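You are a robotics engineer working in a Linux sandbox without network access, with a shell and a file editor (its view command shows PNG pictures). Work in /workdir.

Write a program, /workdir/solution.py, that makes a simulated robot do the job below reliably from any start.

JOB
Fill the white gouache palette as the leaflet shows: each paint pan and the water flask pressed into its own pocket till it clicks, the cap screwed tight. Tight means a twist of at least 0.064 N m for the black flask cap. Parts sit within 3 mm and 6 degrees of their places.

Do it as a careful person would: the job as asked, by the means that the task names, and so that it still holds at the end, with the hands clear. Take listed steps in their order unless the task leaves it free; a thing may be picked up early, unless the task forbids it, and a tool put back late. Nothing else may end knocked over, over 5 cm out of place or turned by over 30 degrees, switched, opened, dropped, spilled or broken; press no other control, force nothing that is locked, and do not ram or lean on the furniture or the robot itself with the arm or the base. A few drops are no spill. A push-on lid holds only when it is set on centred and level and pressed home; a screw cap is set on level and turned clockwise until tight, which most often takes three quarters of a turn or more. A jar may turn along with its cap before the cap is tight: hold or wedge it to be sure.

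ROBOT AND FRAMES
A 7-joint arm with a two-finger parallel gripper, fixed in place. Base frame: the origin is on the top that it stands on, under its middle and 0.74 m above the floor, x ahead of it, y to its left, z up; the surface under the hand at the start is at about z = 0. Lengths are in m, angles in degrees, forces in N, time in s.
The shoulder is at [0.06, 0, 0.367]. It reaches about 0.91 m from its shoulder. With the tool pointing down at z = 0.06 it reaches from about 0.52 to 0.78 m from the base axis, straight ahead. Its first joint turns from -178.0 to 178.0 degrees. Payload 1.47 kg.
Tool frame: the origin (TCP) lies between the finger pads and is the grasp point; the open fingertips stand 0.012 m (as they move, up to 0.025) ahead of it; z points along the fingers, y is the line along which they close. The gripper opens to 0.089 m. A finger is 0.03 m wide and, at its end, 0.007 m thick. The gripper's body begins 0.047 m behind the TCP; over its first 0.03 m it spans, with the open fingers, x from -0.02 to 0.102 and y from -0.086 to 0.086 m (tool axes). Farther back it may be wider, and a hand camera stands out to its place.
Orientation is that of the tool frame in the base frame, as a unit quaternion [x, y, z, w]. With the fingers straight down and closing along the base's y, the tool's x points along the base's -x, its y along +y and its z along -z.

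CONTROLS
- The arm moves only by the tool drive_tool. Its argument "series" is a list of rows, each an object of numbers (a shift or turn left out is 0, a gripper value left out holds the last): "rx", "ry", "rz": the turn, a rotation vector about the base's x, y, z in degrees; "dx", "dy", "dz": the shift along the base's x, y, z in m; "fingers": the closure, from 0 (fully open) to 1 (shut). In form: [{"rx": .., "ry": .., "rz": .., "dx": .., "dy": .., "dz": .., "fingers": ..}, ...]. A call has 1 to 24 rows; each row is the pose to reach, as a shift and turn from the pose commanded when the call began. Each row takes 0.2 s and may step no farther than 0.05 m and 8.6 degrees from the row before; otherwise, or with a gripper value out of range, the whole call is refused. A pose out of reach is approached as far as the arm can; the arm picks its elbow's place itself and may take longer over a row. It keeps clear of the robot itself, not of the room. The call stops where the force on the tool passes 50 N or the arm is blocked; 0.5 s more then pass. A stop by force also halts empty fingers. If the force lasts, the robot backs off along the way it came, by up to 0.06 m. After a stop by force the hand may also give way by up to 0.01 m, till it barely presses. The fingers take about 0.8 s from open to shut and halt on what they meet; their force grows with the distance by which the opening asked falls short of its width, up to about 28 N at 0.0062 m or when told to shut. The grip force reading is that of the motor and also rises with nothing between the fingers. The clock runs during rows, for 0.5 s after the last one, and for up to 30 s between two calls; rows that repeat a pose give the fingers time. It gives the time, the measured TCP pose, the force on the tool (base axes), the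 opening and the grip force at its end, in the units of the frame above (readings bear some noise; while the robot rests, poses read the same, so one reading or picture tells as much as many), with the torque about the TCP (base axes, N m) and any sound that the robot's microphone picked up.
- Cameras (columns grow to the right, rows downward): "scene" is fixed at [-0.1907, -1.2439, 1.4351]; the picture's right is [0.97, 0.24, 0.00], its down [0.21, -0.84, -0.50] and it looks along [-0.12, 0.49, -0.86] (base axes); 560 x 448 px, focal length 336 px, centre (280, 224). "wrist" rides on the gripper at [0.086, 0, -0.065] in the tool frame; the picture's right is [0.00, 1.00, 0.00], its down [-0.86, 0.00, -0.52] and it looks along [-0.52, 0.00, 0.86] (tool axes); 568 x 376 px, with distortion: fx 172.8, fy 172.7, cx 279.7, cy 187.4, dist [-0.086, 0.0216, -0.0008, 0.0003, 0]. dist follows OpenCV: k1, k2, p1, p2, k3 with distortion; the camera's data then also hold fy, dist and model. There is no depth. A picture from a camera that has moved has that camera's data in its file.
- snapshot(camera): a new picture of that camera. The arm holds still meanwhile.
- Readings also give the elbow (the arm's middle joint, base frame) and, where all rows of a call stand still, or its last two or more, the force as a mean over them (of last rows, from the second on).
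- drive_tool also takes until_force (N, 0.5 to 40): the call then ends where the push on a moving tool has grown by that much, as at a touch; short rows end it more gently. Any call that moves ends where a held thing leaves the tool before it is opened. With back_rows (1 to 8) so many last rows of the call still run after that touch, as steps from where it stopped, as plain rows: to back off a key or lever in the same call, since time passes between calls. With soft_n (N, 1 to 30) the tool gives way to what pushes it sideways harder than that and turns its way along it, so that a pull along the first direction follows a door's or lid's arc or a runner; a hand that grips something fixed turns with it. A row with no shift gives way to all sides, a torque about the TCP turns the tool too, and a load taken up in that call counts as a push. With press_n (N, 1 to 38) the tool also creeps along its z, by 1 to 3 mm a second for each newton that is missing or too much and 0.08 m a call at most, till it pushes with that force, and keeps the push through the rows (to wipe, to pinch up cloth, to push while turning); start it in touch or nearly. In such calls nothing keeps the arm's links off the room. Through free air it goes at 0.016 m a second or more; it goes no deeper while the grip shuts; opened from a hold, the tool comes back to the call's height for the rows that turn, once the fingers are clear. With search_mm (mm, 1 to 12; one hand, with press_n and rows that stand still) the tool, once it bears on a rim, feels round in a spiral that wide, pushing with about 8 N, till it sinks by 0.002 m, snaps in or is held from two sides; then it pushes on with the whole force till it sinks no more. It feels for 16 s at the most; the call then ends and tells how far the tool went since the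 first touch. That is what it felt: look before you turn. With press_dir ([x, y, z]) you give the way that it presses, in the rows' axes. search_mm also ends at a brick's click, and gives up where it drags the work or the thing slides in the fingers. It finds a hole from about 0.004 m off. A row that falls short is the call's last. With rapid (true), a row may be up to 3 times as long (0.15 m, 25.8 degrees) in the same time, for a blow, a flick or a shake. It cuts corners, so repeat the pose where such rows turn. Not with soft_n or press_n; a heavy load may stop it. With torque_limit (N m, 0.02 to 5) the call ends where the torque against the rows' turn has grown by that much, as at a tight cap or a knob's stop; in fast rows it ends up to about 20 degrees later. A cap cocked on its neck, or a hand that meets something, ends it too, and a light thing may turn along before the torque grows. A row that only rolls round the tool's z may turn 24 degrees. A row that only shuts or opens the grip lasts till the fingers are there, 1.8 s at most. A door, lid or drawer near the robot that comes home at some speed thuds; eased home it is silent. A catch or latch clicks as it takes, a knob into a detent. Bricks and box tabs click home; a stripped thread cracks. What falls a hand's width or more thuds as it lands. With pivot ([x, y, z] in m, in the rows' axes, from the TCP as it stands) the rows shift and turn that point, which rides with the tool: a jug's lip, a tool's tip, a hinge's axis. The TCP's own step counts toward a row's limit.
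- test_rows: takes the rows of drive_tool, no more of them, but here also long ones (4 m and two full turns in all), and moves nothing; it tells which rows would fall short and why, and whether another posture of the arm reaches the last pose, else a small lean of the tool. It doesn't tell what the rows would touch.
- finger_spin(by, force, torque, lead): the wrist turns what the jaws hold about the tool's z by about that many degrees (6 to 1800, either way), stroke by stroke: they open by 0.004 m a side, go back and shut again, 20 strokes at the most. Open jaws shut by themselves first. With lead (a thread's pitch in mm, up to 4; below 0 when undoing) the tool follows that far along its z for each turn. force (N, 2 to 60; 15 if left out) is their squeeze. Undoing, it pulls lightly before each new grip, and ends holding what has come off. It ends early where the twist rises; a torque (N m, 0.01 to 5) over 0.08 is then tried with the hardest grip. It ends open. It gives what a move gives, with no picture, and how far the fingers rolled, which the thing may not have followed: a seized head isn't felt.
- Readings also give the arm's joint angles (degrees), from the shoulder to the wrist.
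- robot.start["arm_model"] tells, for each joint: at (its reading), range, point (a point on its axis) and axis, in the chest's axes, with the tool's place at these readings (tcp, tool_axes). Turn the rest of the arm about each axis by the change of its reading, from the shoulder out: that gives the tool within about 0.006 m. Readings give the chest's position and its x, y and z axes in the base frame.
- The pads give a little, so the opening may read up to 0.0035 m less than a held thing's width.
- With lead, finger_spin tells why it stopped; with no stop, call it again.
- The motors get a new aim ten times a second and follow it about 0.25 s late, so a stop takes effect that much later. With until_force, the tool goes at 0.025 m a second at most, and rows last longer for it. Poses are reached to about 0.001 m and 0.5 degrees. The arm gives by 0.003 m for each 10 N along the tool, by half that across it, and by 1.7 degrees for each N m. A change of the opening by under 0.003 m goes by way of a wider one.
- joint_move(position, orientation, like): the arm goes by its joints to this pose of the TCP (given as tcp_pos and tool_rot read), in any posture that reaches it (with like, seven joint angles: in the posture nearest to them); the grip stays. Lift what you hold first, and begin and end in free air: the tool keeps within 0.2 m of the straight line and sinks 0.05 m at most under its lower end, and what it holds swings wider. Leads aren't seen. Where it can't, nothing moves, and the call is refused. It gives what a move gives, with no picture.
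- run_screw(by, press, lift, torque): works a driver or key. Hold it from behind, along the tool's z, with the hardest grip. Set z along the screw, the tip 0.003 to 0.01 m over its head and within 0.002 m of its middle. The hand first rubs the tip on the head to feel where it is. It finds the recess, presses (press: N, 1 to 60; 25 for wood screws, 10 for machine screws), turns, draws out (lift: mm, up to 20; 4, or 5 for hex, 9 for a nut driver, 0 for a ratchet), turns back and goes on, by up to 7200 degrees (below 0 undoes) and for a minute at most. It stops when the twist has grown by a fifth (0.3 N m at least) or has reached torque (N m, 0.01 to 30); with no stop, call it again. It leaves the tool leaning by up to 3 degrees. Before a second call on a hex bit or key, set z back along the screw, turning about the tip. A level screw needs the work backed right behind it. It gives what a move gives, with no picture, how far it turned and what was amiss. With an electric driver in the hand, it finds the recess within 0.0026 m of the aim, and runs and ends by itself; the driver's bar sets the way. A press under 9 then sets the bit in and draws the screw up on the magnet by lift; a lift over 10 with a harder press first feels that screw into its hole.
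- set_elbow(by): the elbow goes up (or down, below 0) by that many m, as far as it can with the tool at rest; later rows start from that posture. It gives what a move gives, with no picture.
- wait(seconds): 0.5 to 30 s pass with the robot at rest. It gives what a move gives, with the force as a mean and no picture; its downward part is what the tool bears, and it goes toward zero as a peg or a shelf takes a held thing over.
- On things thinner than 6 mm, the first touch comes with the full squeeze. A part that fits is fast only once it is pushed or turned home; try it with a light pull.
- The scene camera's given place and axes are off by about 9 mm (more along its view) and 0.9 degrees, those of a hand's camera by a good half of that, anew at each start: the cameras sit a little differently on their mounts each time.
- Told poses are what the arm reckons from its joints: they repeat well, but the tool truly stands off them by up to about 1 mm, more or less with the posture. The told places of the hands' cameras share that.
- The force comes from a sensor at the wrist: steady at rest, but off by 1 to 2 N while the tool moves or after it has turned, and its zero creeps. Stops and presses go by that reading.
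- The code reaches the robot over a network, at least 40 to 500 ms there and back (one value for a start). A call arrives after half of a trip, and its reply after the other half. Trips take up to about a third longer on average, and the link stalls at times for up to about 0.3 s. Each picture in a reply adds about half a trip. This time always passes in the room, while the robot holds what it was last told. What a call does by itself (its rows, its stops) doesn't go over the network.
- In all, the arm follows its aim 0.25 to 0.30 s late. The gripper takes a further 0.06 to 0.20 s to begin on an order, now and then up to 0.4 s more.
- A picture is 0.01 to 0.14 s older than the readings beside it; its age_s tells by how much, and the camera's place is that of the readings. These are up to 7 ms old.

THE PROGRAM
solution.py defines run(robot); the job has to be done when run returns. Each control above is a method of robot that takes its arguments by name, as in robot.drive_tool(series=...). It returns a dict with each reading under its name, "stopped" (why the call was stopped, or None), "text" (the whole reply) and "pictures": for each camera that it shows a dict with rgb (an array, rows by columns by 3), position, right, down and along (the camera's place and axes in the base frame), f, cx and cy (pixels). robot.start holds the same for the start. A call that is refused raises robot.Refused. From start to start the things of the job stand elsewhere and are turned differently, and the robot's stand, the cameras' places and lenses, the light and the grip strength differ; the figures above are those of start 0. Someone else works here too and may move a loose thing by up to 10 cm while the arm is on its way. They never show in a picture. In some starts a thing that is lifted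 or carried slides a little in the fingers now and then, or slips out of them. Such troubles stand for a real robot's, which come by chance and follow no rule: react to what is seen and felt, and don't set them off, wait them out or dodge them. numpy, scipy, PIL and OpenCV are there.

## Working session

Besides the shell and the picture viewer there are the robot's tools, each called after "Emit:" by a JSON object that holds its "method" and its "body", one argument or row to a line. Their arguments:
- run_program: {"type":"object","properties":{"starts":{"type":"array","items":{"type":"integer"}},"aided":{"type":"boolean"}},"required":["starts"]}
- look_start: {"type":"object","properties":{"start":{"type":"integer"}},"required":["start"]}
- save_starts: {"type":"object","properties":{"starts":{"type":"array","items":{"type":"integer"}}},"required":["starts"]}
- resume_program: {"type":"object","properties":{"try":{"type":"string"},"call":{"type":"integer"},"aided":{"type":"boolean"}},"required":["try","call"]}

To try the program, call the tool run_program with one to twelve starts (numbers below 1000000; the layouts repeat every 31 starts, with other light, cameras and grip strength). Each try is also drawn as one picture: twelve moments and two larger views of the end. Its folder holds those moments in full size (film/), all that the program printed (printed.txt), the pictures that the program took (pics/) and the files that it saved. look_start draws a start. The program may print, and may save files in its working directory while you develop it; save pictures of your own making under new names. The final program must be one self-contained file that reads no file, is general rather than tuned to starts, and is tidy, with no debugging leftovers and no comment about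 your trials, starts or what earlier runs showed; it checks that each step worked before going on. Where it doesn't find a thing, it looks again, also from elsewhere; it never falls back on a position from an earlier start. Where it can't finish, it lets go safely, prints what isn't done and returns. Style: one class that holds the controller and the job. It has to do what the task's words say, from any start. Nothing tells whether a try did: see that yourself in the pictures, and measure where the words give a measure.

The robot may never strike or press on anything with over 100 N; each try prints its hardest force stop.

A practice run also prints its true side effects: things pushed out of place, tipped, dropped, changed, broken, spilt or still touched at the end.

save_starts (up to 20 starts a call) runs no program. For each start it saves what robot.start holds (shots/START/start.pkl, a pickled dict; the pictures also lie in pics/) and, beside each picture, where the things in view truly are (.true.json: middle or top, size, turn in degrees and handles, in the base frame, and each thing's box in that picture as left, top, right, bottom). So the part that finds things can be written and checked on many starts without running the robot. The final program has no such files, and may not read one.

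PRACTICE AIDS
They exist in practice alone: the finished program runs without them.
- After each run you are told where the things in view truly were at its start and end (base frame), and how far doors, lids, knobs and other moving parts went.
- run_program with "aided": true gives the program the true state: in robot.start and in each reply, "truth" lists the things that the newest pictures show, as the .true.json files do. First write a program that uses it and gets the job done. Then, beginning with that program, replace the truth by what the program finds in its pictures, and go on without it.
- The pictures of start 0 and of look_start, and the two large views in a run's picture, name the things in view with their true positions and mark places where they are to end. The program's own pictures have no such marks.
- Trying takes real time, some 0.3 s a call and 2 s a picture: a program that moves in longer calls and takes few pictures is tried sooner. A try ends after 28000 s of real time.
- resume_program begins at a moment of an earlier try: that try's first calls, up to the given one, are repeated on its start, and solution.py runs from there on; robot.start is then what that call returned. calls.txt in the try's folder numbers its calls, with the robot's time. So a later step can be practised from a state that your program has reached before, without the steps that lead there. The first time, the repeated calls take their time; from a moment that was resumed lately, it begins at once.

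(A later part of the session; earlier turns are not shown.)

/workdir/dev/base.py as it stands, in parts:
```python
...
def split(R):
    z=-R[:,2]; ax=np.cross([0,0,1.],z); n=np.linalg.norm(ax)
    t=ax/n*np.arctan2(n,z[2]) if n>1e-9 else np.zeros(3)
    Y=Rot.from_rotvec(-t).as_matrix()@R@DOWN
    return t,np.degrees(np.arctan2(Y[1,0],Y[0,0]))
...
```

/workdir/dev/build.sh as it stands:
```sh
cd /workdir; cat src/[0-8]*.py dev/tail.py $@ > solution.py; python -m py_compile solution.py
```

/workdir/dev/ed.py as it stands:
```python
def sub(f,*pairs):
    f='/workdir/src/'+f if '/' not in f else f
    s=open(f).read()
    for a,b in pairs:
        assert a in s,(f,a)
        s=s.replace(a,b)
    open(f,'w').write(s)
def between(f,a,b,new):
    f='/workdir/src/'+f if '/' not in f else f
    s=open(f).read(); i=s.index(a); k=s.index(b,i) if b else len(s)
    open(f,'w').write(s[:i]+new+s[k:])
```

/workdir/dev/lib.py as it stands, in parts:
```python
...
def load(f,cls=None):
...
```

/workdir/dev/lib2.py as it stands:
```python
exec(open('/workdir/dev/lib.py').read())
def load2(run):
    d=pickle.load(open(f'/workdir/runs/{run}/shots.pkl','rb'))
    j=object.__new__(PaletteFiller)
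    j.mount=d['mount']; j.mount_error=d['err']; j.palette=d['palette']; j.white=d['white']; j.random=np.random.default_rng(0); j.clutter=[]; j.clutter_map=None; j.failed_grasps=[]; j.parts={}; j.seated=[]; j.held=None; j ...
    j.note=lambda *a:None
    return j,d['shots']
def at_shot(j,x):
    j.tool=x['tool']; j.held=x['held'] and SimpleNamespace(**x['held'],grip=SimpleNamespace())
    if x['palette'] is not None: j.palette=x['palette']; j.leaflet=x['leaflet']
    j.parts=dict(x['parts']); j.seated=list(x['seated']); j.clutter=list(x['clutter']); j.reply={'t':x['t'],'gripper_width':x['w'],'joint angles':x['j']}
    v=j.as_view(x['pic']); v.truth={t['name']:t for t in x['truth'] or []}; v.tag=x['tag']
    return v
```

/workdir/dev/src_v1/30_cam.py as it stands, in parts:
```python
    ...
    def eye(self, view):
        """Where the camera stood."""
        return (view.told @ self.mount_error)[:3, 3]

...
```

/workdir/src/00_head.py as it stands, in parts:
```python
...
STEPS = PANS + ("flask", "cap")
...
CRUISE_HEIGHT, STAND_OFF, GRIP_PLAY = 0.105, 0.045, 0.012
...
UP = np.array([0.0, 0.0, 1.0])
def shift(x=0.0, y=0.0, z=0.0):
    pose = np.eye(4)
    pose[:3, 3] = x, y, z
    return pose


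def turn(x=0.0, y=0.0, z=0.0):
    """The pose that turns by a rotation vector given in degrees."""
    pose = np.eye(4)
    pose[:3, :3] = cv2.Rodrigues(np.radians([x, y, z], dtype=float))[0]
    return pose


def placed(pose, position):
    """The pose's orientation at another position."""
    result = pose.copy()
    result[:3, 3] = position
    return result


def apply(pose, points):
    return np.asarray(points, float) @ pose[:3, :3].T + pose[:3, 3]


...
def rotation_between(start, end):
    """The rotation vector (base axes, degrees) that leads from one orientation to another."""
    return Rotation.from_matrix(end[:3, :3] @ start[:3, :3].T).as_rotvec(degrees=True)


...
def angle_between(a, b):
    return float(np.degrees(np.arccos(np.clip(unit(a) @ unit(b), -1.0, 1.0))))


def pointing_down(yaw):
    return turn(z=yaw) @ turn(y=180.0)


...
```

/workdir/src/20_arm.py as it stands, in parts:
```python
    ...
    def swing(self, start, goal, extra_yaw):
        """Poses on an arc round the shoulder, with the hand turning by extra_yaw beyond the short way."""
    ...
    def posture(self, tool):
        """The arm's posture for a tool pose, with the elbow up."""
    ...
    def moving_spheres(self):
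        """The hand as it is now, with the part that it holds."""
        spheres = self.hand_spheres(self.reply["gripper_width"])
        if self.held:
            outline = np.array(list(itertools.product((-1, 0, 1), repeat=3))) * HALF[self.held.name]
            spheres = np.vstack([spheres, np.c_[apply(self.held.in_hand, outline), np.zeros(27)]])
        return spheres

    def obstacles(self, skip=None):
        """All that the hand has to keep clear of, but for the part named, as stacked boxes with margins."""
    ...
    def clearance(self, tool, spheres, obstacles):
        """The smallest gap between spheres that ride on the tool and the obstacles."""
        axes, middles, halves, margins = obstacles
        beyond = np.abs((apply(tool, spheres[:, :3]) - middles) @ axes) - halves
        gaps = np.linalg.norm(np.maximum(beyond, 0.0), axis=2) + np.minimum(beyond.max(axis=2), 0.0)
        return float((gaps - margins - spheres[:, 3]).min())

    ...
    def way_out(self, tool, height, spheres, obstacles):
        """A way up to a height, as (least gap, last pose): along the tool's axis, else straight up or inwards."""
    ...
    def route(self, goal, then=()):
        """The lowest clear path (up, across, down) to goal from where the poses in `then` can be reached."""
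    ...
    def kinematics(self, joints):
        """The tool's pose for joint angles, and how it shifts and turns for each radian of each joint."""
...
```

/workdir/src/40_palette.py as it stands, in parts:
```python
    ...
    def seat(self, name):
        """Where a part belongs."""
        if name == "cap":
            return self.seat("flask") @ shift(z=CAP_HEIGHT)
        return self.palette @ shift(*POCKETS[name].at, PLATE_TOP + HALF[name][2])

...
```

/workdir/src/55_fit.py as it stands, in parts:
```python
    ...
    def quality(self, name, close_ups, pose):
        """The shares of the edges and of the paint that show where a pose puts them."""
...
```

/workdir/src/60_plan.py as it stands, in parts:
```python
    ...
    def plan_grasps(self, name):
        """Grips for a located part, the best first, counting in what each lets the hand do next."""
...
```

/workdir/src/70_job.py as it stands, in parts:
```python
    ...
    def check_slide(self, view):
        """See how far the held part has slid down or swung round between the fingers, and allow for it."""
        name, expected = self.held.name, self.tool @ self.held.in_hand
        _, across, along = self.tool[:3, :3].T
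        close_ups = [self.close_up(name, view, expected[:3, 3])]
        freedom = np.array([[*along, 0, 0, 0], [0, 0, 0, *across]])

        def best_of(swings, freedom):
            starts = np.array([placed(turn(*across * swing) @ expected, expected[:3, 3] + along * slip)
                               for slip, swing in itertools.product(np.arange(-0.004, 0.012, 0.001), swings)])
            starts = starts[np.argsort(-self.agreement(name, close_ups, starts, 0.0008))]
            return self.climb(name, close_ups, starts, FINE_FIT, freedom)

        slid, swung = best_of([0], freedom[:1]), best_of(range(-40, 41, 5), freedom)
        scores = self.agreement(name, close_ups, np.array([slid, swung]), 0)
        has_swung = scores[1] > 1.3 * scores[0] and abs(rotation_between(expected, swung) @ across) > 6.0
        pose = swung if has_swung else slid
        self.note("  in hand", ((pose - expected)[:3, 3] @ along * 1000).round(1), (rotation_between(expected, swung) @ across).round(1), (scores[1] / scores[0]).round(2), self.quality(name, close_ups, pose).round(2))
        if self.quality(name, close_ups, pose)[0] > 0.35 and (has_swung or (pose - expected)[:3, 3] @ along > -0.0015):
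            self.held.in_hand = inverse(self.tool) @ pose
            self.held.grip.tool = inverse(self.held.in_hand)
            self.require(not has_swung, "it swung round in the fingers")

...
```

```bash
cd /workdir; python - <<'EOF'
import glob,re
rows=[]
for f in sorted(glob.glob('runs/0[23]*/log.txt')):
    L=open(f).read().split('\n'); name=None; tr=None
    for l in L:
        m=re.match(r'\[\d+\] (\w+)$',l)
        if m: name=m[1]
        if 'TRUE in hand' in l: tr=l.split('hand')[1]
        m=re.match(r'\[\d+\]   in hand (\S+) (\S+) (\S+) \[\s*(\S+)',l)
        if m: rows.append((f[5:-8],name,float(m[1]),float(m[2]),float(m[3]),float(m[4].strip(']')),tr))
print(len(rows))
for r in rows:
    t=r[6] and float(r[6].split(']')[1].replace('None','0'))
    if r[4]>1.2 or (t and t>4): print(r)
import numpy as np
for n in ('cap','flask'):
    q=[r[5] for r in rows if r[1]==n]; print(n,len(q),np.percentile(q,[0,5,25,50,75,100]))
EOF
```

```text
349
('032_start51', 'flask', -0.7, -1.9, 1.28, 0.29, ' [ 0.  -0.2 -0.6] 0')
('034_start34', 'flask', -0.9, -2.2, 1.24, 0.43, ' [0.8 0.5 0.4] 1')
('034_start36', 'flask', -0.6, -1.9, 1.25, 0.33, ' [ 0.5 -0.   0.5] 0')
('034_start37', 'blue', -1.1, -9.1, 1.14, 0.62, ' [-1.9  0.8  1.1] 8')
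('034_start38', 'brown', 2.7, 10.7, 1.49, 0.61, ' [-0.3 -0.3  2.1] 10')
('034_start48', 'cap', 2.3, -29.5, 1.39, 0.43, ' [0.9 0.  0.2] 1')
('036_start59', 'cap', -0.8, 2.7, 1.39, 0.36, ' [-0.6 -0.5 -0. ] 0')
('036_start74', 'cap', 0.5, 3.7, 1.35, 0.38, ' [ 0.8 -0.5 -0.4] 0')
('036_start76', 'cap', -1.2, 3.7, 1.28, 0.36, ' [ 0.3 -0.3  0.1] 0')
('038_start75', 'cap', 1.7, -17.6, 1.53, 0.4, ' [-0.6 -1.3  0.6] 0')
('038_start75', 'cap', -0.0, -26.4, 1.66, 0.47, ' [ 0.1 -0.6 -1.6] 0')
('038_start75', 'cap', 0.7, -21.8, 1.32, 0.44, ' [-0.8 -0.7 -0.8] 0')
('038_start86', 'green', 3.0, 10.7, 1.6, 0.6, ' [1.2 0.6 1.9] 10')
cap 47 [0.31  0.332 0.4   0.45  0.47  0.59 ]
flask 43 [0.29  0.331 0.4   0.43  0.47  0.54 ]
```

```bash
cd /workdir; python - <<'EOF'
exec(open('/workdir/dev/ed.py').read())
sub('src/70_job.py',("        has_swung = scores[1] > 1.3 * scores[0] and abs(rotation_between(expected, swung) @ across) > 6.0\n",
"""        has_swung = (scores[1] > 1.3 * scores[0] and abs(rotation_between(expected, swung) @ across) > 6.0
                     and self.quality(name, close_ups, swung)[0] > 0.52)
"""))
EOF
cat > dev/t_margin.py <<'EOF'
exec(open('/workdir/dev/lib2.py').read())
import os,time
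from multiprocessing import Pool
def best(j,n):
    tried=[]
    for cost,grip in j.plan_grasps(n):
        tool=j.parts[n]@grip.tool
        if all(np.linalg.norm(rotation_between(tool,o))>3 for o in tried):
            tried.append(tool)
            if j.route(tool@shift(z=-STAND_OFF),[tool]) is not None: return round(cost,1),len(tried),grip.spin,np.round(grip.kind,4).tolist()
            if len(tried)>30: break
    return (np.inf,len(tried))
def one(r):
    j,S=load2(r[5:]); d=pickle.load(open(r+'/shots.pkl','rb')); st=int(r.split('start')[1])
    j.arm_model={k:np.array(v) for k,v in pickle.load(open(f'/workdir/shots/{st%31}/start.pkl','rb'))['arm_model'].items()}
    j.in_reach=lambda p:True; rng=np.random.default_rng(1)
    k=next((i for i,s in enumerate(S) if s['tag']=='look_closely'),None)
    at_shot(j,S[k]); out=[]
    for n in STEPS:
        if n in j.parts:
            p0=j.parts[n]; x,y=p0[:2,3]
            easy=placed(pointing_down(0),apply(turn(z=min(np.degrees(np.arctan2(y,x)),70)),[np.clip(np.hypot(x,y),0.36,0.6),0,0.2])); easy=easy@turn(z=-j.posture(easy).roll)
            j.tool=easy; j.reply['joint angles']=j.posture(easy).joints.tolist(); j.reply['gripper_width']=0.04
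            b=[best(j,n)]
            if b[0][0]>8:
                for _ in range(4):
                    j.parts[n]=placed(turn(z=rng.normal()*2)@p0,p0[:3,3]+rng.normal(size=3)*[0.0008,0.0008,0]); b.append(best(j,n))
                print(st%31,r[5:],n,p0[:2,3].round(2),round(angle_between(p0[:3,2],UP)),b[0],[x[:2] for x in b[1:]],flush=True)
        else: print(st%31,r[5:],n,'not known',flush=True)
        j.parts[n]=j.seat(n); j.seated.append(n)
runs={}
for r in sorted(glob.glob('runs/03[2468]_*')):
    if os.path.exists(r+'/shots.pkl'): runs[int(r.split('start')[1])%31]=r
with Pool(2) as p: p.map(one,[runs[k] for k in sorted(runs)],1)
print(len(runs))
EOF
time python dev/t_margin.py 2>&1 | cut -c1-220
```

```text
1 038_start94 red [0.26 0.47] 0 (np.float64(8.8), 1, 180, [0.032, 12.0, 0.0, 0.005, -0.0025]) [(np.float64(8.7), 1), (np.float64(8.6), 1), (np.float64(8.7), 1), (np.float64(8.9), 1)]
3 034_start34 orange [ 0.76 -0.16] 0 (np.float64(9.2), 1, 270, [0.02, -24.0, 0.0, -0.01, 0.0]) [(np.float64(9.7), 1), (np.float64(9.9), 1), (np.float64(9.6), 1), (np.float64(8.5), 1)]
1 038_start94 blue [0.16 0.2 ] 30 (np.float64(9.2), 1, 90, [0.02, 66.0, 0.0, 0.01, 0.0]) [(np.float64(9.1), 1), (np.float64(9.9), 1), (np.float64(9.1), 1), (np.float64(10.6), 1)]
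7 034_start38 blue [0.42 0.21] 31 (np.float64(8.3), 5, 270, [0.02, -42.0, 0.0, -0.01, 0.003]) [(np.float64(8.3), 6), (np.float64(8.4), 6), (np.float64(8.3), 6), (np.float64(8.4), 5)]
10 036_start72 flask [ 0.27 -0.31] 90 (np.float64(11.9), 1, 270, [0.04, -108.0, 0.0, 0.0, 0.0]) [(np.float64(11.9), 1), (np.float64(11.9), 1), (np.float64(11.9), 1), (np.float64(11.9), 1)]
14 036_start76 orange [0.54 0.47] 90 (np.float64(11.3), 1, 0, [0.032, -78.0, 0.0, 0.0, -0.005]) [(np.float64(11.3), 1), (np.float64(11.2), 1), (np.float64(11.3), 1), (np.float64(11.5), 1)]
13 038_start75 cap [ 0.71 -0.25] 158 (np.float64(16.6), 2, 300, [0.03, -108.0, 0.0, 0.01, 0.003]) [(np.float64(16.0), 1), (np.float64(15.6), 1), (np.float64(16.0), 1), (np.float64(16.6), 2)]
16 038_start78 blue [0.07 0.26] 0 (np.float64(10.6), 1, 90, [0.02, 0.0, 0.0, -0.005, 0.0]) [(np.float64(9.4), 1), (np.float64(9.3), 1), (np.float64(9.7), 1), (np.float64(14.5), 1)]
16 038_start78 cap [0.73 0.23] 151 (np.float64(14.9), 1, 300, [0.03, -120.0, 0.0, 0.005, 0.0]) [(np.float64(14.9), 1), (np.float64(14.9), 1), (np.float64(14.9), 1), (np.float64(14.9), 1)]
22 038_start84 red [0.42 0.26] 25 (np.float64(9.0), 4, 0, [0.032, -24.0, 0.0, 0.0, -0.0025]) [(np.float64(7.7), 1), (np.float64(7.7), 1), (np.float64(7.7), 1), (np.float64(9.5), 5)]
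23 038_start85 yellow [0.77 0.19] 41 (np.float64(13.7), 1, 180, [0.032, 60.0, 9.0, 0.015, 0.003]) [(np.float64(13.3), 1), (np.float64(12.9), 1), (np.float64(13.4), 1), (np.float64(14.3), 1)]
23 038_start85 flask [0.33 0.16] 90 (np.float64(10.9), 4, 90, [0.04, 66.0, 0.0, 0.0, 0.003]) [(np.float64(12.4), 5), (np.float64(9.7), 2), (np.float64(8.7), 1), (np.float64(10.9), 4)]
19 034_start50 cap [ 0.21 -0.26] 180 (np.float64(21.8), 3, 150, [0.03, 156.0, 0.0, 0.005, 0.0]) [(np.float64(21.8), 3), (np.float64(21.8), 3), (np.float64(21.8), 3), (np.float64(21.8), 3)]
24 038_start86 orange [ 0.83 -0.15] 0 (np.float64(12.6), 1, 90, [0.02, 48.0, 0.0, 0.005, -0.005]) [(np.float64(13.4), 1), (np.float64(14.2), 1), (np.float64(13.4), 1), (np.float64(11.5), 1)]
24 038_start86 cap not known
26 034_start57 cap [ 0.76 -0.24] 150 (np.float64(14.1), 1, 30, [0.03, 126.0, 0.0, 0.0, 0.003]) [(np.float64(14.1), 1), (np.float64(14.1), 1), (np.float64(14.1), 1), (np.float64(14.1), 1)]
27 036_start58 green [ 0.71 -0.46] 26 (np.float64(12.5), 1, 180, [0.032, 72.0, 0.0, 0.01, -0.0025]) [(np.float64(12.7), 1), (np.float64(12.9), 1), (np.float64(12.7), 1), (np.float64(11.8), 1)]
30 036_start61 blue [ 0.72 -0.41] 0 (np.float64(9.9), 1, 0, [0.032, 36.0, 0.0, 0.015, 0.003]) [(np.float64(11.6), 1), (np.float64(13.9), 1), (np.float64(11.9), 1), (np.float64(9.0), 1)]
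31
real	5m48.768s
user	11m10.442s
sys	0m0.885s
```

```bash
cd /workdir; sh dev/build.sh
```

```text
(no output)
```

Emit:
{"method": "run_program", "body": {
  "starts": [85,116,75,123,120,117,112,110,131,115,119,127],
  "aided": true
}}

```text
start 85: the program ran to its end; ended at 548 s after 401 calls; force stops 0; side effects: none; picture: runs/039_start85/film.png
truly, at the start (base frame, m): yellow paint pan middle [0.775, 0.185, 0.011], turned 119.0 degrees; red paint pan middle [0.588, 0.274, 0.016], turned 144.0 degrees; blue paint pan middle [0.57, 0.346, 0.016], turned 117.0 degrees; green paint pan middle [0.39, -0.19, 0.014], turned 77.0 degrees; brown paint pan middle [0.624, 0.307, 0.016], turned 150.0 degrees; water flask middle [0.326, 0.156, 0.015], turned -98.0 degrees; black flask cap middle [0.317, 0.064, 0.017], turned 170.0 degrees; gouache set leaflet middle [0.659, -0.107, 0.133], turned -135.0 degrees; white gouache palette middle [0.474, 0.078, 0.02], turned -135.0 degrees; gouache work board middle [0.474, 0.078, 0.008], turned -135.0 degrees; checked neckerchief middle [0.228, -0.396, 0.021], its own corners [[0.182, -0.403, 0.001], [0.192, -0.29, 0.004], [0.253, -0.333, 0.025], [0.257, -0.55, 0.001]], 26% lying open
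truly, at the end (base frame, m): yellow paint pan middle [0.529, 0.163, 0.026], turned 45.0 degrees; orange paint pan middle [0.51, 0.144, 0.026], turned 45.0 degrees; red paint pan middle [0.491, 0.125, 0.026], turned 45.0 degrees; blue paint pan middle [0.472, 0.106, 0.026], turned 45.0 degrees; green paint pan middle [0.453, 0.087, 0.026], turned -136.0 degrees; brown paint pan middle [0.434, 0.068, 0.026], turned 45.0 degrees; water flask middle [0.409, 0.012, 0.045], turned 45.0 degrees; black flask cap middle [0.409, 0.012, 0.067], turned 150.0 degrees; white gouache palette middle [0.474, 0.077, 0.02], turned -135.0 degrees; gouache work board middle [0.474, 0.077, 0.008], turned -135.0 degrees; gouache set leaflet middle [0.659, -0.107, 0.133], turned -135.0 degrees
[92] yellow SETBACK the arm was stopped (stopped in row 8: the held thing left the tool; the commanded pose is
[270] blue   searched [-0.1  0.1  2.5] [-0.9, -0.4, 0.6] stopped in row 4: it sank and bears again, or is held from two sides; the commanded pose i
[344] brown SETBACK the arm was stopped (stopped in row 10: the held thing left the tool; the commanded pose i
[524] cap   spin [ 0.2  0.4 -0.3] 712.0 the twist at the wrist rose to the torque asked for
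The palette is filled and the cap is tight.
catches 7 {'snap', 'pop'} cpu 44 shots 78

start 116: the program ran to its end; ended at 594 s after 376 calls; force stops 0; side effects: none; picture: runs/039_start116/film.png
truly, at the start (base frame, m): yellow paint pan middle [0.775, 0.185, 0.011], turned 119.0 degrees; red paint pan middle [0.588, 0.274, 0.016], turned 144.0 degrees; blue paint pan middle [0.57, 0.346, 0.016], turned 117.0 degrees; green paint pan middle [0.39, -0.19, 0.014], turned 77.0 degrees; brown paint pan middle [0.624, 0.307, 0.016], turned 150.0 degrees; water flask middle [0.326, 0.156, 0.015], turned -98.0 degrees; black flask cap middle [0.317, 0.064, 0.017], turned 170.0 degrees; white gouache palette middle [0.474, 0.078, 0.02], turned -135.0 degrees; gouache set leaflet middle [0.659, -0.107, 0.133], turned -135.0 degrees; gouache work board middle [0.474, 0.078, 0.008], turned -135.0 degrees
truly, at the end (base frame, m): yellow paint pan middle [0.529, 0.164, 0.026], turned 45.0 degrees; orange paint pan middle [0.51, 0.144, 0.026], turned 46.0 degrees; red paint pan middle [0.491, 0.125, 0.026], turned 46.0 degrees; blue paint pan middle [0.472, 0.106, 0.026], turned 46.0 degrees; green paint pan middle [0.453, 0.087, 0.026], turned -134.0 degrees; brown paint pan middle [0.434, 0.068, 0.026], turned 45.0 degrees; water flask middle [0.409, 0.012, 0.045], turned 45.0 degrees; black flask cap middle [0.409, 0.012, 0.067], turned 164.0 degrees; white gouache palette middle [0.474, 0.077, 0.02], turned -135.0 degrees; gouache work board middle [0.474, 0.077, 0.008], turned -135.0 degrees; gouache set leaflet middle [0.659, -0.107, 0.133], turned -135.0 degrees
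[566] cap   spin [ 0.8  1.  -0.3] 710.0 the twist at the wrist rose to the torque asked for
The palette is filled and the cap is tight.
catches 7 {'snap', 'pop'} cpu 54 shots 72

start 75: the program ran to its end; ended at 550 s after 322 calls; force stops 0; side effects: none; picture: runs/039_start75/film.png
truly, at the start (base frame, m): yellow paint pan middle [0.341, 0.304, 0.007], turned 65.0 degrees; orange paint pan middle [0.785, -0.169, 0.015], turned 17.0 degrees; red paint pan middle [0.511, 0.125, 0.016], turned -104.0 degrees; green paint pan middle [0.42, -0.088, 0.016], turned -172.0 degrees; brown paint pan middle [0.315, 0.17, 0.016], turned 115.0 degrees; water flask middle [0.639, -0.155, 0.035], turned -129.0 degrees; black flask cap middle [0.708, -0.253, 0.013], turned 164.0 degrees; white gouache palette middle [0.488, -0.021, 0.02], turned -45.0 degrees; gouache work board middle [0.488, -0.021, 0.008], turned -45.0 degrees; gouache set leaflet middle [0.693, 0.148, 0.133], turned -45.0 degrees
truly, at the end (base frame, m): yellow paint pan middle [0.401, 0.034, 0.026], turned -45.0 degrees; orange paint pan middle [0.42, 0.015, 0.026], turned 135.0 degrees; red paint pan middle [0.439, -0.004, 0.026], turned -45.0 degrees; blue paint pan middle [0.458, -0.023, 0.026], turned -45.0 degrees; green paint pan middle [0.477, -0.043, 0.026], turned 135.0 degrees; brown paint pan middle [0.496, -0.062, 0.026], turned 136.0 degrees; water flask middle [0.552, -0.086, 0.045], turned -45.0 degrees; black flask cap middle [0.552, -0.086, 0.067], turned -109.0 degrees; white gouache palette middle [0.487, -0.021, 0.02], turned -45.0 degrees; gouache work board middle [0.488, -0.021, 0.008], turned -45.0 degrees; gouache set leaflet middle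 [0.693, 0.148, 0.133], turned -45.0 degrees
[523] cap   spin [-0.2 -0.6  1.5] 714.0 the twist at the wrist rose to the torque asked for
The palette is filled and the cap is tight.
catches 7 {'snap', 'pop'} cpu 31 shots 65

start 123: the program ran to its end; ended at 494 s after 331 calls; force stops 0; side effects: none; picture: runs/039_start123/film.png
truly, at the start (base frame, m): yellow paint pan middle [0.738, -0.137, 0.007], turned -71.0 degrees; red paint pan middle [0.629, -0.182, 0.016], turned -80.0 degrees; blue paint pan middle [0.718, -0.412, 0.007], turned -160.0 degrees; green paint pan middle [0.443, -0.172, 0.016], turned -139.0 degrees; brown paint pan middle [0.514, -0.126, 0.007], turned 125.0 degrees; water flask middle [0.186, -0.396, 0.035], turned -83.0 degrees; black flask cap middle [0.43, -0.392, 0.017], turned 149.0 degrees; white gouache palette middle [0.39, -0.28, 0.02], turned -180.0 degrees; gouache work board middle [0.39, -0.28, 0.008], turned -180.0 degrees
truly, at the end (base frame, m): yellow paint pan middle [0.489, -0.257, 0.026], turned 179.0 degrees; orange paint pan middle [0.462, -0.257, 0.026], turned -1.0 degrees; red paint pan middle [0.435, -0.257, 0.026], turned 180.0 degrees; blue paint pan middle [0.408, -0.257, 0.026], turned -180.0 degrees; green paint pan middle [0.381, -0.257, 0.026], turned 180.0 degrees; brown paint pan middle [0.354, -0.257, 0.026], turned -180.0 degrees; water flask middle [0.297, -0.279, 0.045], turned 0.0 degrees; black flask cap middle [0.297, -0.279, 0.067], turned 139.0 degrees; white gouache palette middle [0.389, -0.279, 0.02], turned 180.0 degrees; gouache work board middle [0.389, -0.279, 0.008], turned 180.0 degrees; gouache set leaflet middle [0.378, -0.542, 0.133],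 turned 179.0 degrees
[471] cap   spin [-0.5  0.3  1.3] 708.0 the twist at the wrist rose to the torque asked for
The palette is filled and the cap is tight.
catches 7 {'snap', 'pop'} cpu 33 shots 65

start 120: the program ran to its end; ended at 467 s after 276 calls; force stops 0; side effects: none; picture: runs/039_start120/film.png
truly, at the start (base frame, m): yellow paint pan middle [0.378, 0.093, 0.016], turned 7.0 degrees; orange paint pan middle [0.579, -0.351, 0.016], turned -57.0 degrees; red paint pan middle [0.398, 0.032, 0.016], turned 74.0 degrees; blue paint pan middle [0.324, -0.147, 0.007], turned 75.0 degrees; green paint pan middle [0.71, -0.458, 0.014], turned 8.0 degrees; brown paint pan middle [0.304, 0.018, 0.016], turned -169.0 degrees; water flask middle [0.447, -0.182, 0.035], turned -173.0 degrees; black flask cap middle [0.547, -0.286, 0.017], turned 67.0 degrees; white gouache palette middle [0.559, -0.163, 0.02], turned -45.0 degrees; gouache work board middle [0.559, -0.163, 0.008], turned -45.0 degrees
truly, at the end (base frame, m): yellow paint pan middle [0.472, -0.108, 0.026], turned -45.0 degrees; orange paint pan middle [0.491, -0.127, 0.026], turned -45.0 degrees; red paint pan middle [0.511, -0.146, 0.026], turned 135.0 degrees; blue paint pan middle [0.53, -0.165, 0.026], turned 135.0 degrees; green paint pan middle [0.549, -0.184, 0.026], turned -45.0 degrees; brown paint pan middle [0.568, -0.203, 0.026], turned 135.0 degrees; water flask middle [0.624, -0.228, 0.045], turned 135.0 degrees; black flask cap middle [0.624, -0.228, 0.067], turned 75.0 degrees; white gouache palette middle [0.559, -0.163, 0.02], turned -45.0 degrees; gouache work board middle [0.559, -0.163, 0.008], turned -45.0 degrees; gouache set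 leaflet middle [0.722, 0.02, 0.133], turned -47.0 degrees
[441] cap   spin [-0.6  0.3  2.3] 707.0 the twist at the wrist rose to the torque asked for
The palette is filled and the cap is tight.
catches 7 {'pop', 'snap'} cpu 29 shots 60

start 117: the program ran to its end; ended at 573 s after 386 calls; force stops 0; side effects: none; picture: runs/039_start117/film.png
truly, at the start (base frame, m): yellow paint pan middle [0.458, 0.177, 0.016], turned -52.0 degrees; orange paint pan middle [0.83, -0.152, 0.007], turned 134.0 degrees; red paint pan middle [0.333, 0.141, 0.011], turned 110.0 degrees; blue paint pan middle [0.457, 0.121, 0.016], turned -30.0 degrees; green paint pan middle [0.613, -0.346, 0.007], turned -129.0 degrees; brown paint pan middle [0.451, -0.139, 0.016], turned 174.0 degrees; water flask middle [0.648, -0.032, 0.035], turned -9.0 degrees; black flask cap middle [0.687, -0.365, 0.017], turned 179.0 degrees; white gouache palette middle [0.559, -0.092, 0.02], turned -45.0 degrees; gouache work board middle [0.559, -0.092, 0.008], turned -45.0 degrees; gouache set leaflet middle [0.722, 0.111, 0.133], turned -48.0 degrees
truly, at the end (base frame, m): yellow paint pan middle [0.471, -0.037, 0.026], turned -45.0 degrees; orange paint pan middle [0.49, -0.056, 0.026], turned 135.0 degrees; red paint pan middle [0.509, -0.075, 0.026], turned -45.0 degrees; blue paint pan middle [0.528, -0.094, 0.026], turned -45.0 degrees; green paint pan middle [0.547, -0.113, 0.026], turned -45.0 degrees; brown paint pan middle [0.567, -0.132, 0.026], turned 135.0 degrees; water flask middle [0.622, -0.157, 0.045], turned -45.0 degrees; black flask cap middle [0.622, -0.157, 0.067], turned -145.0 degrees; white gouache palette middle [0.557, -0.092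, 0.02], turned -45.0 degrees; gouache work board middle [0.558, -0.092, 0.008], turned -45.0 degrees; gouache set leaflet middle [0.722, 0.111, 0.133], turned -48.0 degrees
[181] red SETBACK the arm was stopped (stopped in row 11: the held thing left the tool; the commanded pose i
[190] red searching for red
[552] cap   spin [ 0.  -0.7  1.3] 708.0 the twist at the wrist rose to the torque asked for
The palette is filled and the cap is tight.
catches 7 {'pop', 'snap'} cpu 81 shots 79

start 112: the program ran to its end; ended at 399 s after 281 calls; force stops 0; side effects: none; picture: runs/039_start112/film.png
truly, at the start (base frame, m): yellow paint pan middle [0.551, -0.196, 0.016], turned 35.0 degrees; orange paint pan middle [0.401, -0.167, 0.016], turned -109.0 degrees; red paint pan middle [0.699, -0.181, 0.016], turned -153.0 degrees; blue paint pan middle [0.693, -0.354, 0.016], turned -126.0 degrees; green paint pan middle [0.515, -0.136, 0.007], turned -51.0 degrees; brown paint pan middle [0.584, -0.397, 0.016], turned -135.0 degrees; water flask middle [0.258, -0.384, 0.035], turned 2.0 degrees; black flask cap middle [0.211, -0.266, 0.017], turned 109.0 degrees; gouache set leaflet middle [0.353, -0.544, 0.133], turned -179.0 degrees; white gouache palette middle [0.39, -0.28, 0.02], turned 180.0 degrees; gouache work board middle [0.39, -0.28, 0.008], turned 180.0 degrees
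truly, at the end (base frame, m): yellow paint pan middle [0.489, -0.257, 0.026], turned 0.0 degrees; orange paint pan middle [0.462, -0.257, 0.026], turned 180.0 degrees; red paint pan middle [0.435, -0.257, 0.026], turned 180.0 degrees; blue paint pan middle [0.408, -0.257, 0.026], turned 180.0 degrees; green paint pan middle [0.381, -0.257, 0.026], turned 0.0 degrees; brown paint pan middle [0.354, -0.257, 0.026], turned -180.0 degrees; water flask middle [0.297, -0.279, 0.045], turned 0.0 degrees; black flask cap middle [0.297, -0.279, 0.067], turned 125.0 degrees; white gouache palette middle [0.389, -0.279, 0.02], turned 180.0 degrees; gouache work board middle [0.39, -0.28, 0.008], turned 180.0 degrees; gouache set leaflet middle [0.353, -0.544, 0.133], turned -179.0 degrees
[375] cap   spin [-0.2  0.6 -0.4] 714.0 the twist at the wrist rose to the torque asked for
The palette is filled and the cap is tight.
catches 7 {'snap', 'pop'} cpu 26 shots 62

start 110: the program ran to its end; ended at 431 s after 281 calls; force stops 0; side effects: none; picture: runs/039_start110/film.png
truly, at the start (base frame, m): yellow paint pan middle [0.45, 0.149, 0.016], turned -137.0 degrees; orange paint pan middle [0.493, -0.269, 0.007], turned -75.0 degrees; red paint pan middle [0.334, -0.02, 0.016], turned -157.0 degrees; blue paint pan middle [0.383, 0.136, 0.016], turned -33.0 degrees; green paint pan middle [0.647, -0.339, 0.007], turned 157.0 degrees; brown paint pan middle [0.264, 0.079, 0.016], turned -28.0 degrees; water flask middle [0.43, -0.159, 0.032], turned 81.0 degrees; black flask cap middle [0.605, 0.031, 0.017], turned 147.0 degrees; white gouache palette middle [0.488, -0.021, 0.02], turned -45.0 degrees; gouache work board middle [0.488,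 -0.021, 0.008], turned -45.0 degrees
truly, at the end (base frame, m): yellow paint pan middle [0.401, 0.034, 0.026], turned 135.0 degrees; orange paint pan middle [0.42, 0.015, 0.026], turned -45.0 degrees; red paint pan middle [0.439, -0.005, 0.026], turned 135.0 degrees; blue paint pan middle [0.458, -0.024, 0.026], turned -46.0 degrees; green paint pan middle [0.477, -0.043, 0.026], turned 135.0 degrees; brown paint pan middle [0.496, -0.062, 0.026], turned -45.0 degrees; water flask middle [0.552, -0.087, 0.045], turned 135.0 degrees; black flask cap middle [0.552, -0.087, 0.067], turned 111.0 degrees; white gouache palette middle [0.487, -0.022, 0.02], turned -45.0 degrees; gouache work board middle [0.488, -0.022, 0.008], turned -45.0 degrees; gouache set leaflet middle [0.678, 0.155, 0.133], turned -46.0 degrees
[408] cap   spin [ 1.   0.4 -1.3] 717.0 the twist at the wrist rose to the torque asked for
The palette is filled and the cap is tight.
catches 7 {'snap', 'pop'} cpu 25 shots 59

start 131: the program ran to its end; ended at 482 s after 333 calls; force stops 0; side effects: none; picture: runs/039_start131/film.png
truly, at the start (base frame, m): yellow paint pan middle [0.284, 0.141, 0.007], turned -46.0 degrees; orange paint pan middle [0.679, -0.43, 0.007], turned 171.0 degrees; red paint pan middle [0.366, -0.107, 0.007], turned -130.0 degrees; blue paint pan middle [0.417, 0.211, 0.015], turned 11.0 degrees; green paint pan middle [0.622, -0.011, 0.016], turned -88.0 degrees; brown paint pan middle [0.402, 0.075, 0.016], turned -61.0 degrees; water flask middle [0.721, -0.083, 0.035], turned -120.0 degrees; black flask cap middle [0.749, -0.243, 0.017], turned -34.0 degrees; white gouache palette middle [0.559, -0.092, 0.02], turned -45.0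 degrees; gouache work board middle [0.559, -0.092, 0.008], turned -45.0 degrees; gouache set leaflet middle [0.748, 0.087, 0.133], turned -46.0 degrees
truly, at the end (base frame, m): yellow paint pan middle [0.472, -0.036, 0.026], turned -46.0 degrees; orange paint pan middle [0.491, -0.056, 0.026], turned -45.0 degrees; red paint pan middle [0.51, -0.075, 0.026], turned -45.0 degrees; blue paint pan middle [0.529, -0.094, 0.026], turned -45.0 degrees; green paint pan middle [0.548, -0.113, 0.026], turned -46.0 degrees; brown paint pan middle [0.567, -0.132, 0.026], turned -45.0 degrees; water flask middle [0.623, -0.157, 0.045], turned -45.0 degrees; black flask cap middle [0.623, -0.157, 0.067], turned 27.0 degrees; white gouache palette middle [0.558, -0.092, 0.02], turned -45.0 degrees; gouache work board middle [0.559, -0.092, 0.008], turned -45.0 degrees; gouache set leaflet middle [0.748, 0.087, 0.133], turned -46.0 degrees
[457] cap   spin [-0.1 -0.   1.5] 721.0 the twist at the wrist rose to the torque asked for
The palette is filled and the cap is tight.
catches 7 {'pop', 'snap'} cpu 39 shots 69

start 115: the program ran to its end; ended at 244 s after 146 calls; force stops 0; side effects: none; picture: runs/039_start115/film.png
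truly, at the start (base frame, m): yellow paint pan middle [0.253, 0.257, 0.014], turned 148.0 degrees; orange paint pan middle [0.215, -0.161, 0.016], turned -122.0 degrees; red paint pan middle [0.416, 0.261, 0.012], turned -120.0 degrees; blue paint pan middle [0.442, -0.018, 0.016], turned -132.0 degrees; green paint pan middle [0.224, -0.408, 0.007], turned -10.0 degrees; brown paint pan middle [0.354, 0.248, 0.016], turned 125.0 degrees; water flask middle [0.469, -0.343, 0.032], turned 18.0 degrees; black flask cap middle [0.176, -0.377, 0.008], turned 149.0 degrees; white gouache palette middle [0.33, -0.06, 0.02], turned -90.0 degrees; gouache set leaflet middle [0.582, -0.056, 0.133], turned -92.0 degrees; gouache work board middle [0.33, -0.06, 0.008], turned -90.0 degrees
truly, at the end (base frame, m): yellow paint pan middle [0.253, 0.257, 0.014], turned 148.0 degrees; orange paint pan middle [0.215, -0.161, 0.016], turned -122.0 degrees; blue paint pan middle [0.442, -0.018, 0.016], turned -132.0 degrees; green paint pan middle [0.224, -0.408, 0.007], turned -10.0 degrees; brown paint pan middle [0.354, 0.248, 0.016], turned 125.0 degrees; water flask middle [0.469, -0.343, 0.032], turned 18.0 degrees; black flask cap middle [0.176, -0.377, 0.008], turned 149.0 degrees
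[103] yellow SETBACK there is no clear way for the arm
[123] yellow SETBACK there is no clear way for the arm
[142] yellow SETBACK there is no clear way for the arm
[162] yellow SETBACK there is no clear way for the arm
[182] yellow SETBACK there is no clear way for the arm
[202] yellow SETBACK there is no clear way for the arm
[222] yellow SETBACK there is no clear way for the arm
[241] yellow SETBACK there is no clear way for the arm
Stopped: yellow: there is no clear way for the arm. Not done: yellow, orange, red, blue, green, brown, flask, cap.
catches 0 set() cpu 102 shots 14

start 119: the program ran to its end; ended at 429 s after 295 calls; force stops 0; side effects: none; picture: runs/039_start119/film.png
truly, at the start (base frame, m): orange paint pan middle [0.619, -0.261, 0.016], turned 96.0 degrees; red paint pan middle [0.364, -0.114, 0.016], turned 13.0 degrees; blue paint pan middle [0.383, 0.03, 0.016], turned 54.0 degrees; green paint pan middle [0.595, -0.053, 0.016], turned 173.0 degrees; brown paint pan middle [0.314, -0.193, 0.007], turned 109.0 degrees; water flask middle [0.471, -0.286, 0.026], turned -32.0 degrees; black flask cap middle [0.759, -0.231, 0.017], turned -25.0 degrees; white gouache palette middle [0.488, -0.092, 0.02], turned -45.0 degrees; gouache work board middle [0.488, -0.092, 0.008], turned -45.0 degrees; teal t-shirt middle [0.229, 0.376, 0.036], its own corners (two of the hem, then the upper outer ends) [[0.21, 0.383, 0.025], [0.221, 0.364, 0.005], [0.285, 0.405, 0.005], [0.172, 0.285, 0.012]], the middle of its top edge [0.27, 0.329, 0.005], 19% lying open; gouache set leaflet middle [0.702, 0.068, 0.133], turned -46.0 degrees; sample basket middle [0.226, 0.368, 0.03], turned -45.0 degrees
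truly, at the end (base frame, m): yellow paint pan middle [0.401, -0.037, 0.026], turned -45.0 degrees; orange paint pan middle [0.42, -0.056, 0.026], turned 135.0 degrees; red paint pan middle [0.439, -0.075, 0.026], turned -45.0 degrees; blue paint pan middle [0.458, -0.094, 0.026], turned 134.0 degrees; green paint pan middle [0.477, -0.113, 0.026], turned 135.0 degrees; brown paint pan middle [0.496, -0.132, 0.026], turned 135.0 degrees; water flask middle [0.552, -0.157, 0.045], turned -46.0 degrees; black flask cap middle [0.552, -0.157, 0.067], turned -92.0 degrees; white gouache palette middle [0.487, -0.092, 0.02], turned -45.0 degrees; gouache work board middle [0.488, -0.092, 0.008], turned -45.0 degrees; gouache set leaflet middle [0.702, 0.068, 0.133], turned -46.0 degrees
[410] cap   spin [ 0.2 -0.8  0.7] 714.0 the twist at the wrist rose to the torque asked for
The palette is filled and the cap is tight.
catches 7 {'pop', 'snap'} cpu 33 shots 61

start 127: the program ran to its end; ended at 502 s after 326 calls; force stops 0; side effects: none; picture: runs/039_start127/film.png
truly, at the start (base frame, m): yellow paint pan middle [0.322, 0.019, 0.016], turned -4.0 degrees; orange paint pan middle [0.761, -0.158, 0.007], turned -22.0 degrees; red paint pan middle [0.419, 0.142, 0.016], turned -157.0 degrees; blue paint pan middle [0.334, 0.232, 0.007], turned 79.0 degrees; green paint pan middle [0.699, -0.154, 0.016], turned -104.0 degrees; brown paint pan middle [0.565, -0.001, 0.016], turned 142.0 degrees; water flask middle [0.289, -0.178, 0.026], turned -3.0 degrees; black flask cap middle [0.634, -0.069, 0.017], turned 3.0 degrees; white gouache palette middle [0.488, -0.092, 0.02], turned -45.0 degrees; gouache set leaflet middle [0.673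, 0.093, 0.133], turned -45.0 degrees; gouache work board middle [0.488, -0.092, 0.008], turned -45.0 degrees
truly, at the end (base frame, m): yellow paint pan middle [0.401, -0.037, 0.026], turned -45.0 degrees; orange paint pan middle [0.42, -0.056, 0.026], turned -45.0 degrees; red paint pan middle [0.439, -0.075, 0.026], turned 135.0 degrees; blue paint pan middle [0.458, -0.094, 0.026], turned -45.0 degrees; green paint pan middle [0.477, -0.113, 0.026], turned -45.0 degrees; brown paint pan middle [0.496, -0.132, 0.026], turned 135.0 degrees; water flask middle [0.552, -0.157, 0.045], turned -46.0 degrees; black flask cap middle [0.552, -0.157, 0.067], turned -12.0 degrees; white gouache palette middle [0.487, -0.092, 0.02], turned -45.0 degrees; gouache work board middle [0.488, -0.092, 0.008], turned -45.0 degrees; gouache set leaflet middle [0.673, 0.093, 0.133], turned -45.0 degrees
[342] flask searching for flask
[480] cap   spin [-0.8 -0.4  1.2] 713.0 the twist at the wrist rose to the torque asked for
The palette is filled and the cap is tight.
catches 7 {'pop', 'snap'} cpu 37 shots 67
```

```bash
cd /workdir; head -40 runs/039_start115/log.txt | cut -c1-160; sed -n 20,60p runs/039_start115/calls.txt | tr '\n' ';'; echo; grep -n "yellow" -A8 runs/038_start84/log.txt | sed -n 8,30p | cut -c1-150
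cat > dev/t_route.py <<'EOF'
exec(open('/workdir/dev/lib2.py').read())
run,t,name=sys.argv[1],float(sys.argv[2]),sys.argv[3]
j,shots=load2(run); d=pickle.load(open(f'/workdir/runs/{run}/shots.pkl','rb')); j.arm_model=d['arm_model']
x=[s for s in shots if s['t']<=t][-1]; v=at_shot(j,x)
cv2.imwrite('v.png',cv2.resize(v.rgb[...,::-1].clip(0,255).astype(np.uint8),None,fx=2,fy=2,interpolation=cv2.INTER_CUBIC))
print(j.parts[name].round(3), j.tool[:3,3], j.reply, [(c[0][:3,3].round(2),c[1]) for c in j.clutter])
j.in_reach=lambda p:True
tried=[]
for n,(cost,grip) in enumerate(j.plan_grasps(name)):
    tool=j.parts[name]@grip.tool; goal=tool@shift(z=-STAND_OFF)
    if not all(np.linalg.norm(rotation_between(tool,o))>3 for o in tried): continue
    tried.append(tool)
    sp,ob=j.moving_spheres(),j.obstacles()
    a=j.posture(tool); b=j.posture(goal)
    print(n,round(cost,1),grip.spin,np.round(grip.kind,4).tolist(),'joints',a.joints.round(),b.joints.round(),'gap',round(j.clearance(goal,sp,ob),4), 'wayout',round(j.way_out(goal,0.16,sp,ob)[0],4), j.route(goal,[tool]) is not None)
    if len(tried)>35: break
EOF
python dev/t_route.py 039_start115 80 yellow
```

```text
[5] palette match 0.93 [ 0.323 -0.058] [-0. -1.]
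[10] palette match 0.71
[14] palette match 0.8
[16] palette match 0.82
[23] palette match 0.71
[23] palette fit [ 4.74  2.42  0.42 -0.19  1.86  5.77 -3.12 -0.01  0.1  -0.45] 732 868
[23] palette fit [ 0.03 -0.02 -0.02 -0.19  1.78  5.86 -3.22  0.01  0.12 -0.44] 862 873
[75]    fit yellow 1 [0.64 0.93] [-316.  -77.   14.] 24
[75]    fit orange 3 [0.58 0.75] [ 101. -115.   16.] 0
[75]    fit red 1 [0.68 0.99] [-319.   84.   19.] 21
[75]    fit blue 2 [0.56 0.92] [-42. 112.  16.] 0
[75]    fit green 3 [0.44 0.87] [ 348. -107.    7.] 0
[75]    fit green 3 [0.32 0.  ] [286. 122.  22.] 180
[75]    fit green 3 [0.29 0.  ] [112.  38.  22.] 142
[75]    fit brown 1 [0.63 0.94] [-310.   27.   14.] 27
[75]    fit flask 2 [0.6 1. ] [283. 139.  32.] 18
[75]    fit cap 3 [0.77 1.  ] [ 318. -154.    8.] 0
[75] yellow
[85] centring the arm False [-81.0, -2.4, -2.3, 139.9, -0.3, 42.6, 27.3]
[88] centring the arm False [-79.5, -2.4, -3.9, 139.9, -0.4, 42.5, 0.3]
[96] centring the arm False [-79.5, -2.4, -3.9, 139.9, -0.4, 42.5, 0.5]
[103] SETBACK there is no clear way for the arm
[105] yellow
[105] centring the arm False [-79.0, -7.4, -4.3, 136.8, -0.9, 50.7, 0.8]
[108] centring the arm False [-79.0, -7.5, -4.3, 136.8, -0.9, 50.7, 0.8]
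[116] centring the arm False [-79.0, -7.5, -4.3, 136.8, -0.9, 50.7, 0.8]
[123] SETBACK there is no clear way for the arm
[125] yellow
[125] centring the arm False [-78.5, -11.2, -4.7, 132.5, -1.2, 58.6, 1.1]
[128] centring the arm False [-78.5, -11.2, -4.7, 132.5, -1.2, 58.6, 1.1]
[135] centring the arm False [-78.5, -11.2, -4.7, 132.5, -1.2, 58.6, 1.1]
[142] SETBACK there is no clear way for the arm
[144] yellow
[144] centring the arm False [-78.0, -13.5, -5.0, 127.2, -1.4, 66.3, 1.2]
[147] centring the arm False [-78.0, -13.5, -5.0, 127.2, -1.4, 66.3, 1.2]
[154] centring the arm False [-78.0, -13.5, -5.0, 127.2, -1.4, 66.3, 1.2]
[162] SETBACK there is no clear way for the arm
[164] yellow
[164] centring the arm False [-81.2, -14.7, -2.0, 121.0, -0.6, 73.7, 0.6]
[166] centring the arm False [-81.0, -14.5, -2.2, 123.3, -0.7, 71.3, 0.7]
20 23.3 s test_rows;21 26.0 s drive_tool;22 26.2 s snapshot;23 26.6 s test_rows;24 31.3 s drive_tool;25 31.5 s snapshot;26 32.5 s drive_tool;27 34.3 s joint_move;28 34.5 s test_rows;29 39.0 s drive_tool;30 39.2 s snapshot;31 40.2 s drive_tool;32 41.9 s joint_move;33 42.1 s test_rows;34 46.5 s drive_tool;35 46.7 s snapshot;36 47.8 s drive_tool;37 49.6 s joint_move;38 49.8 s test_rows;39 52.5 s drive_tool;40 52.7 s snapshot;41 53.2 s test_rows;42 56.8 s drive_tool;43 56.9 s snapshot;44 58.0 s drive_tool;45 60.0 s joint_move;46 60.2 s test_rows;47 62.7 s drive_tool;48 62.9 s snapshot;49 63.2 s test_rows;50 65.7 s drive_tool;51 65.9 s snapshot;52 67.0 s drive_tool;53 68.7 s joint_move;54 68.9 s test_rows;55 73.6 s drive_tool;56 74.9 s drive_tool;57 75.1 s snapshot;58 83.1 s drive_tool;59 85.3 s joint_move;60 86.7 s drive_tool;
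15-[68]    fit flask 3 [0.57 0.99] [283. 139.  32.] 18
16-[68]    fit cap 1 [0.34 0.53] [-405.  166.   27.] 120
--
18:[68] yellow
19:[88]    fit yellow 2 [0.72 0.96] [-316.  -77.   14.] 24
20-[92]   grip 1.85 spin 0 kind [0.032, 0.0, 0.0, 0.0, -0.0025] square True
21:[93]    near yellow 0.75 0.97
22-[93]   shift [-0.1  0.6  0. ]
23-[102]   to seat [-100.  -22.   26.] 0
24-[102]   TRUE in hand [-1.2  0.1 -0.1] 1
25-[102] palette fit [ 0.06 -0.1  -0.03 -0.36] 111 115
26-[102]   in hand -0.8 -0.4 1.0 [0.64 0.97]
27-[104]   lined up [-0.7  0.4  9.2] [-0.2 -0.2  0.1]
28-[106]   heard snap
29-[106]   lowered [-0.6 -0.7  1.3] [-0.3, 1.2, 0.4]
30:[109]    near yellow 0.69 0.98
31:[109]   at yellow [0.2 0.2 0. ] [0.  0.  0.5]
32-[109] orange
33-[116]    fit orange 2 [0.7  0.95] [ 101. -115.   16.] 0
34-[124]   grip 4.78 spin 90 kind [0.02, -6.0, 0.0, 0.0, 0.0] square False
35-[125]    near orange 0.71 0.98
36-[125]   shift [-0.1 -0.2  0. ]
37-[132]   to spot [240.   0.  16.] 0Traceback (most recent call last):
  File "/workdir/dev/t_route.py", line 6, in <module>
    print(j.parts[name].round(3), j.tool[:3,3], j.reply, [(c[0][:3,3].round(2),c[1]) for c in j.clutter])
          ~~~~~~~^^^^^^
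KeyError: 'yellow'
```

View /workdir/v.png

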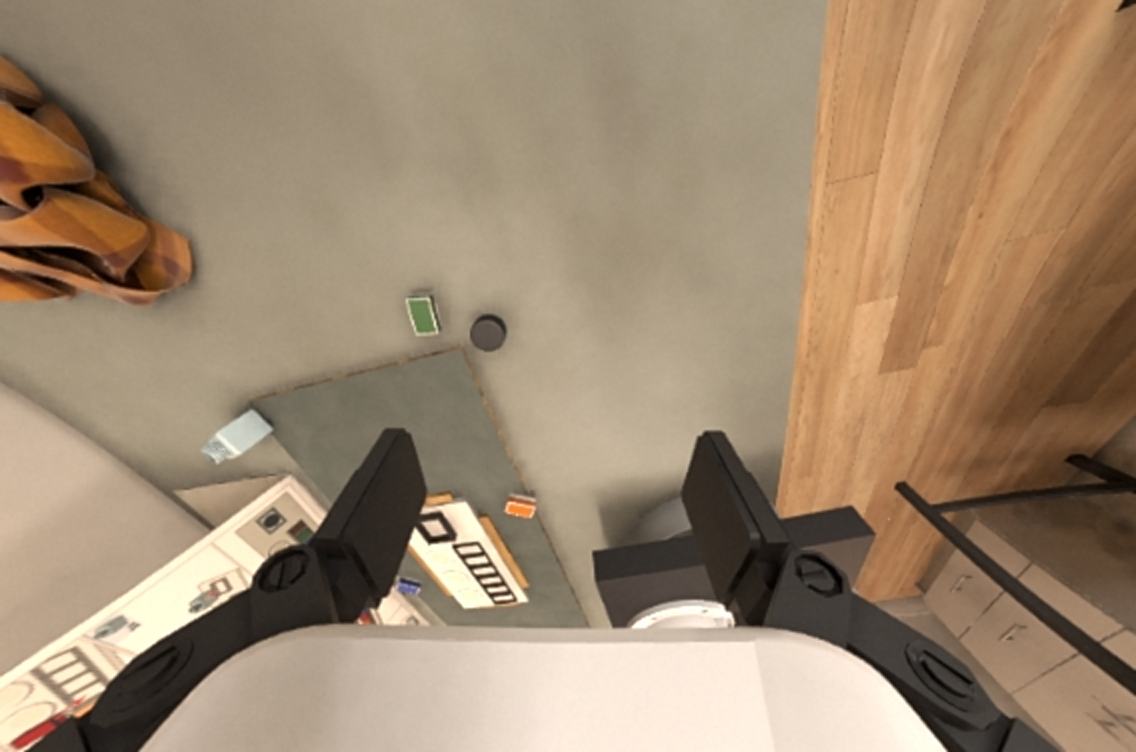

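```bash
cd /workdir; cat > dev/t_swing.py <<'EOF'
exec(open('/workdir/dev/lib2.py').read())
run='039_start115'
j,shots=load2(run); d=pickle.load(open(f'/workdir/runs/{run}/shots.pkl','rb')); j.arm_model=d['arm_model']
at_shot(j,shots[-1]); j.leaflet=j.palette@shift(y=0.15); j.in_reach=lambda p:True
for b in (-80,-60,-40,-20):
    easy=placed(pointing_down(0),apply(turn(z=b),[0.42,0,0.28])); easy=easy@turn(z=-j.posture(easy).roll)
    j.tool=easy; j.reply['joint angles']=j.posture(easy).joints.tolist()
    out=[]
    for roll in (-90,0,90):
        g=placed(pointing_down(0),[0.25,0.25,0.1]); g=g@turn(z=roll-j.posture(g).roll)
        path=j.swing(easy,g,0); q=np.array(j.reply['joint angles'])
        for goal in path:
            for _ in range(3):
                tool,J=j.kinematics(q); e=np.r_[goal[:3,3]-tool[:3,3],np.radians(rotation_between(tool,goal))]
                q=q+np.degrees(np.linalg.solve(J@J.T+1e-4*np.eye(6),e)@J)
        out.append((j.route(g) is not None,round(q[2])))
    print(b,out)
EOF
python dev/t_swing.py
```

```text
-80 [(False, 112), (False, 58), (False, 60)]
-60 [(False, 113), (False, 53), (False, 57)]
-40 [(True, 117), (False, 45), (False, 52)]
-20 [(True, 27), (True, 35), (False, 44)]
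```

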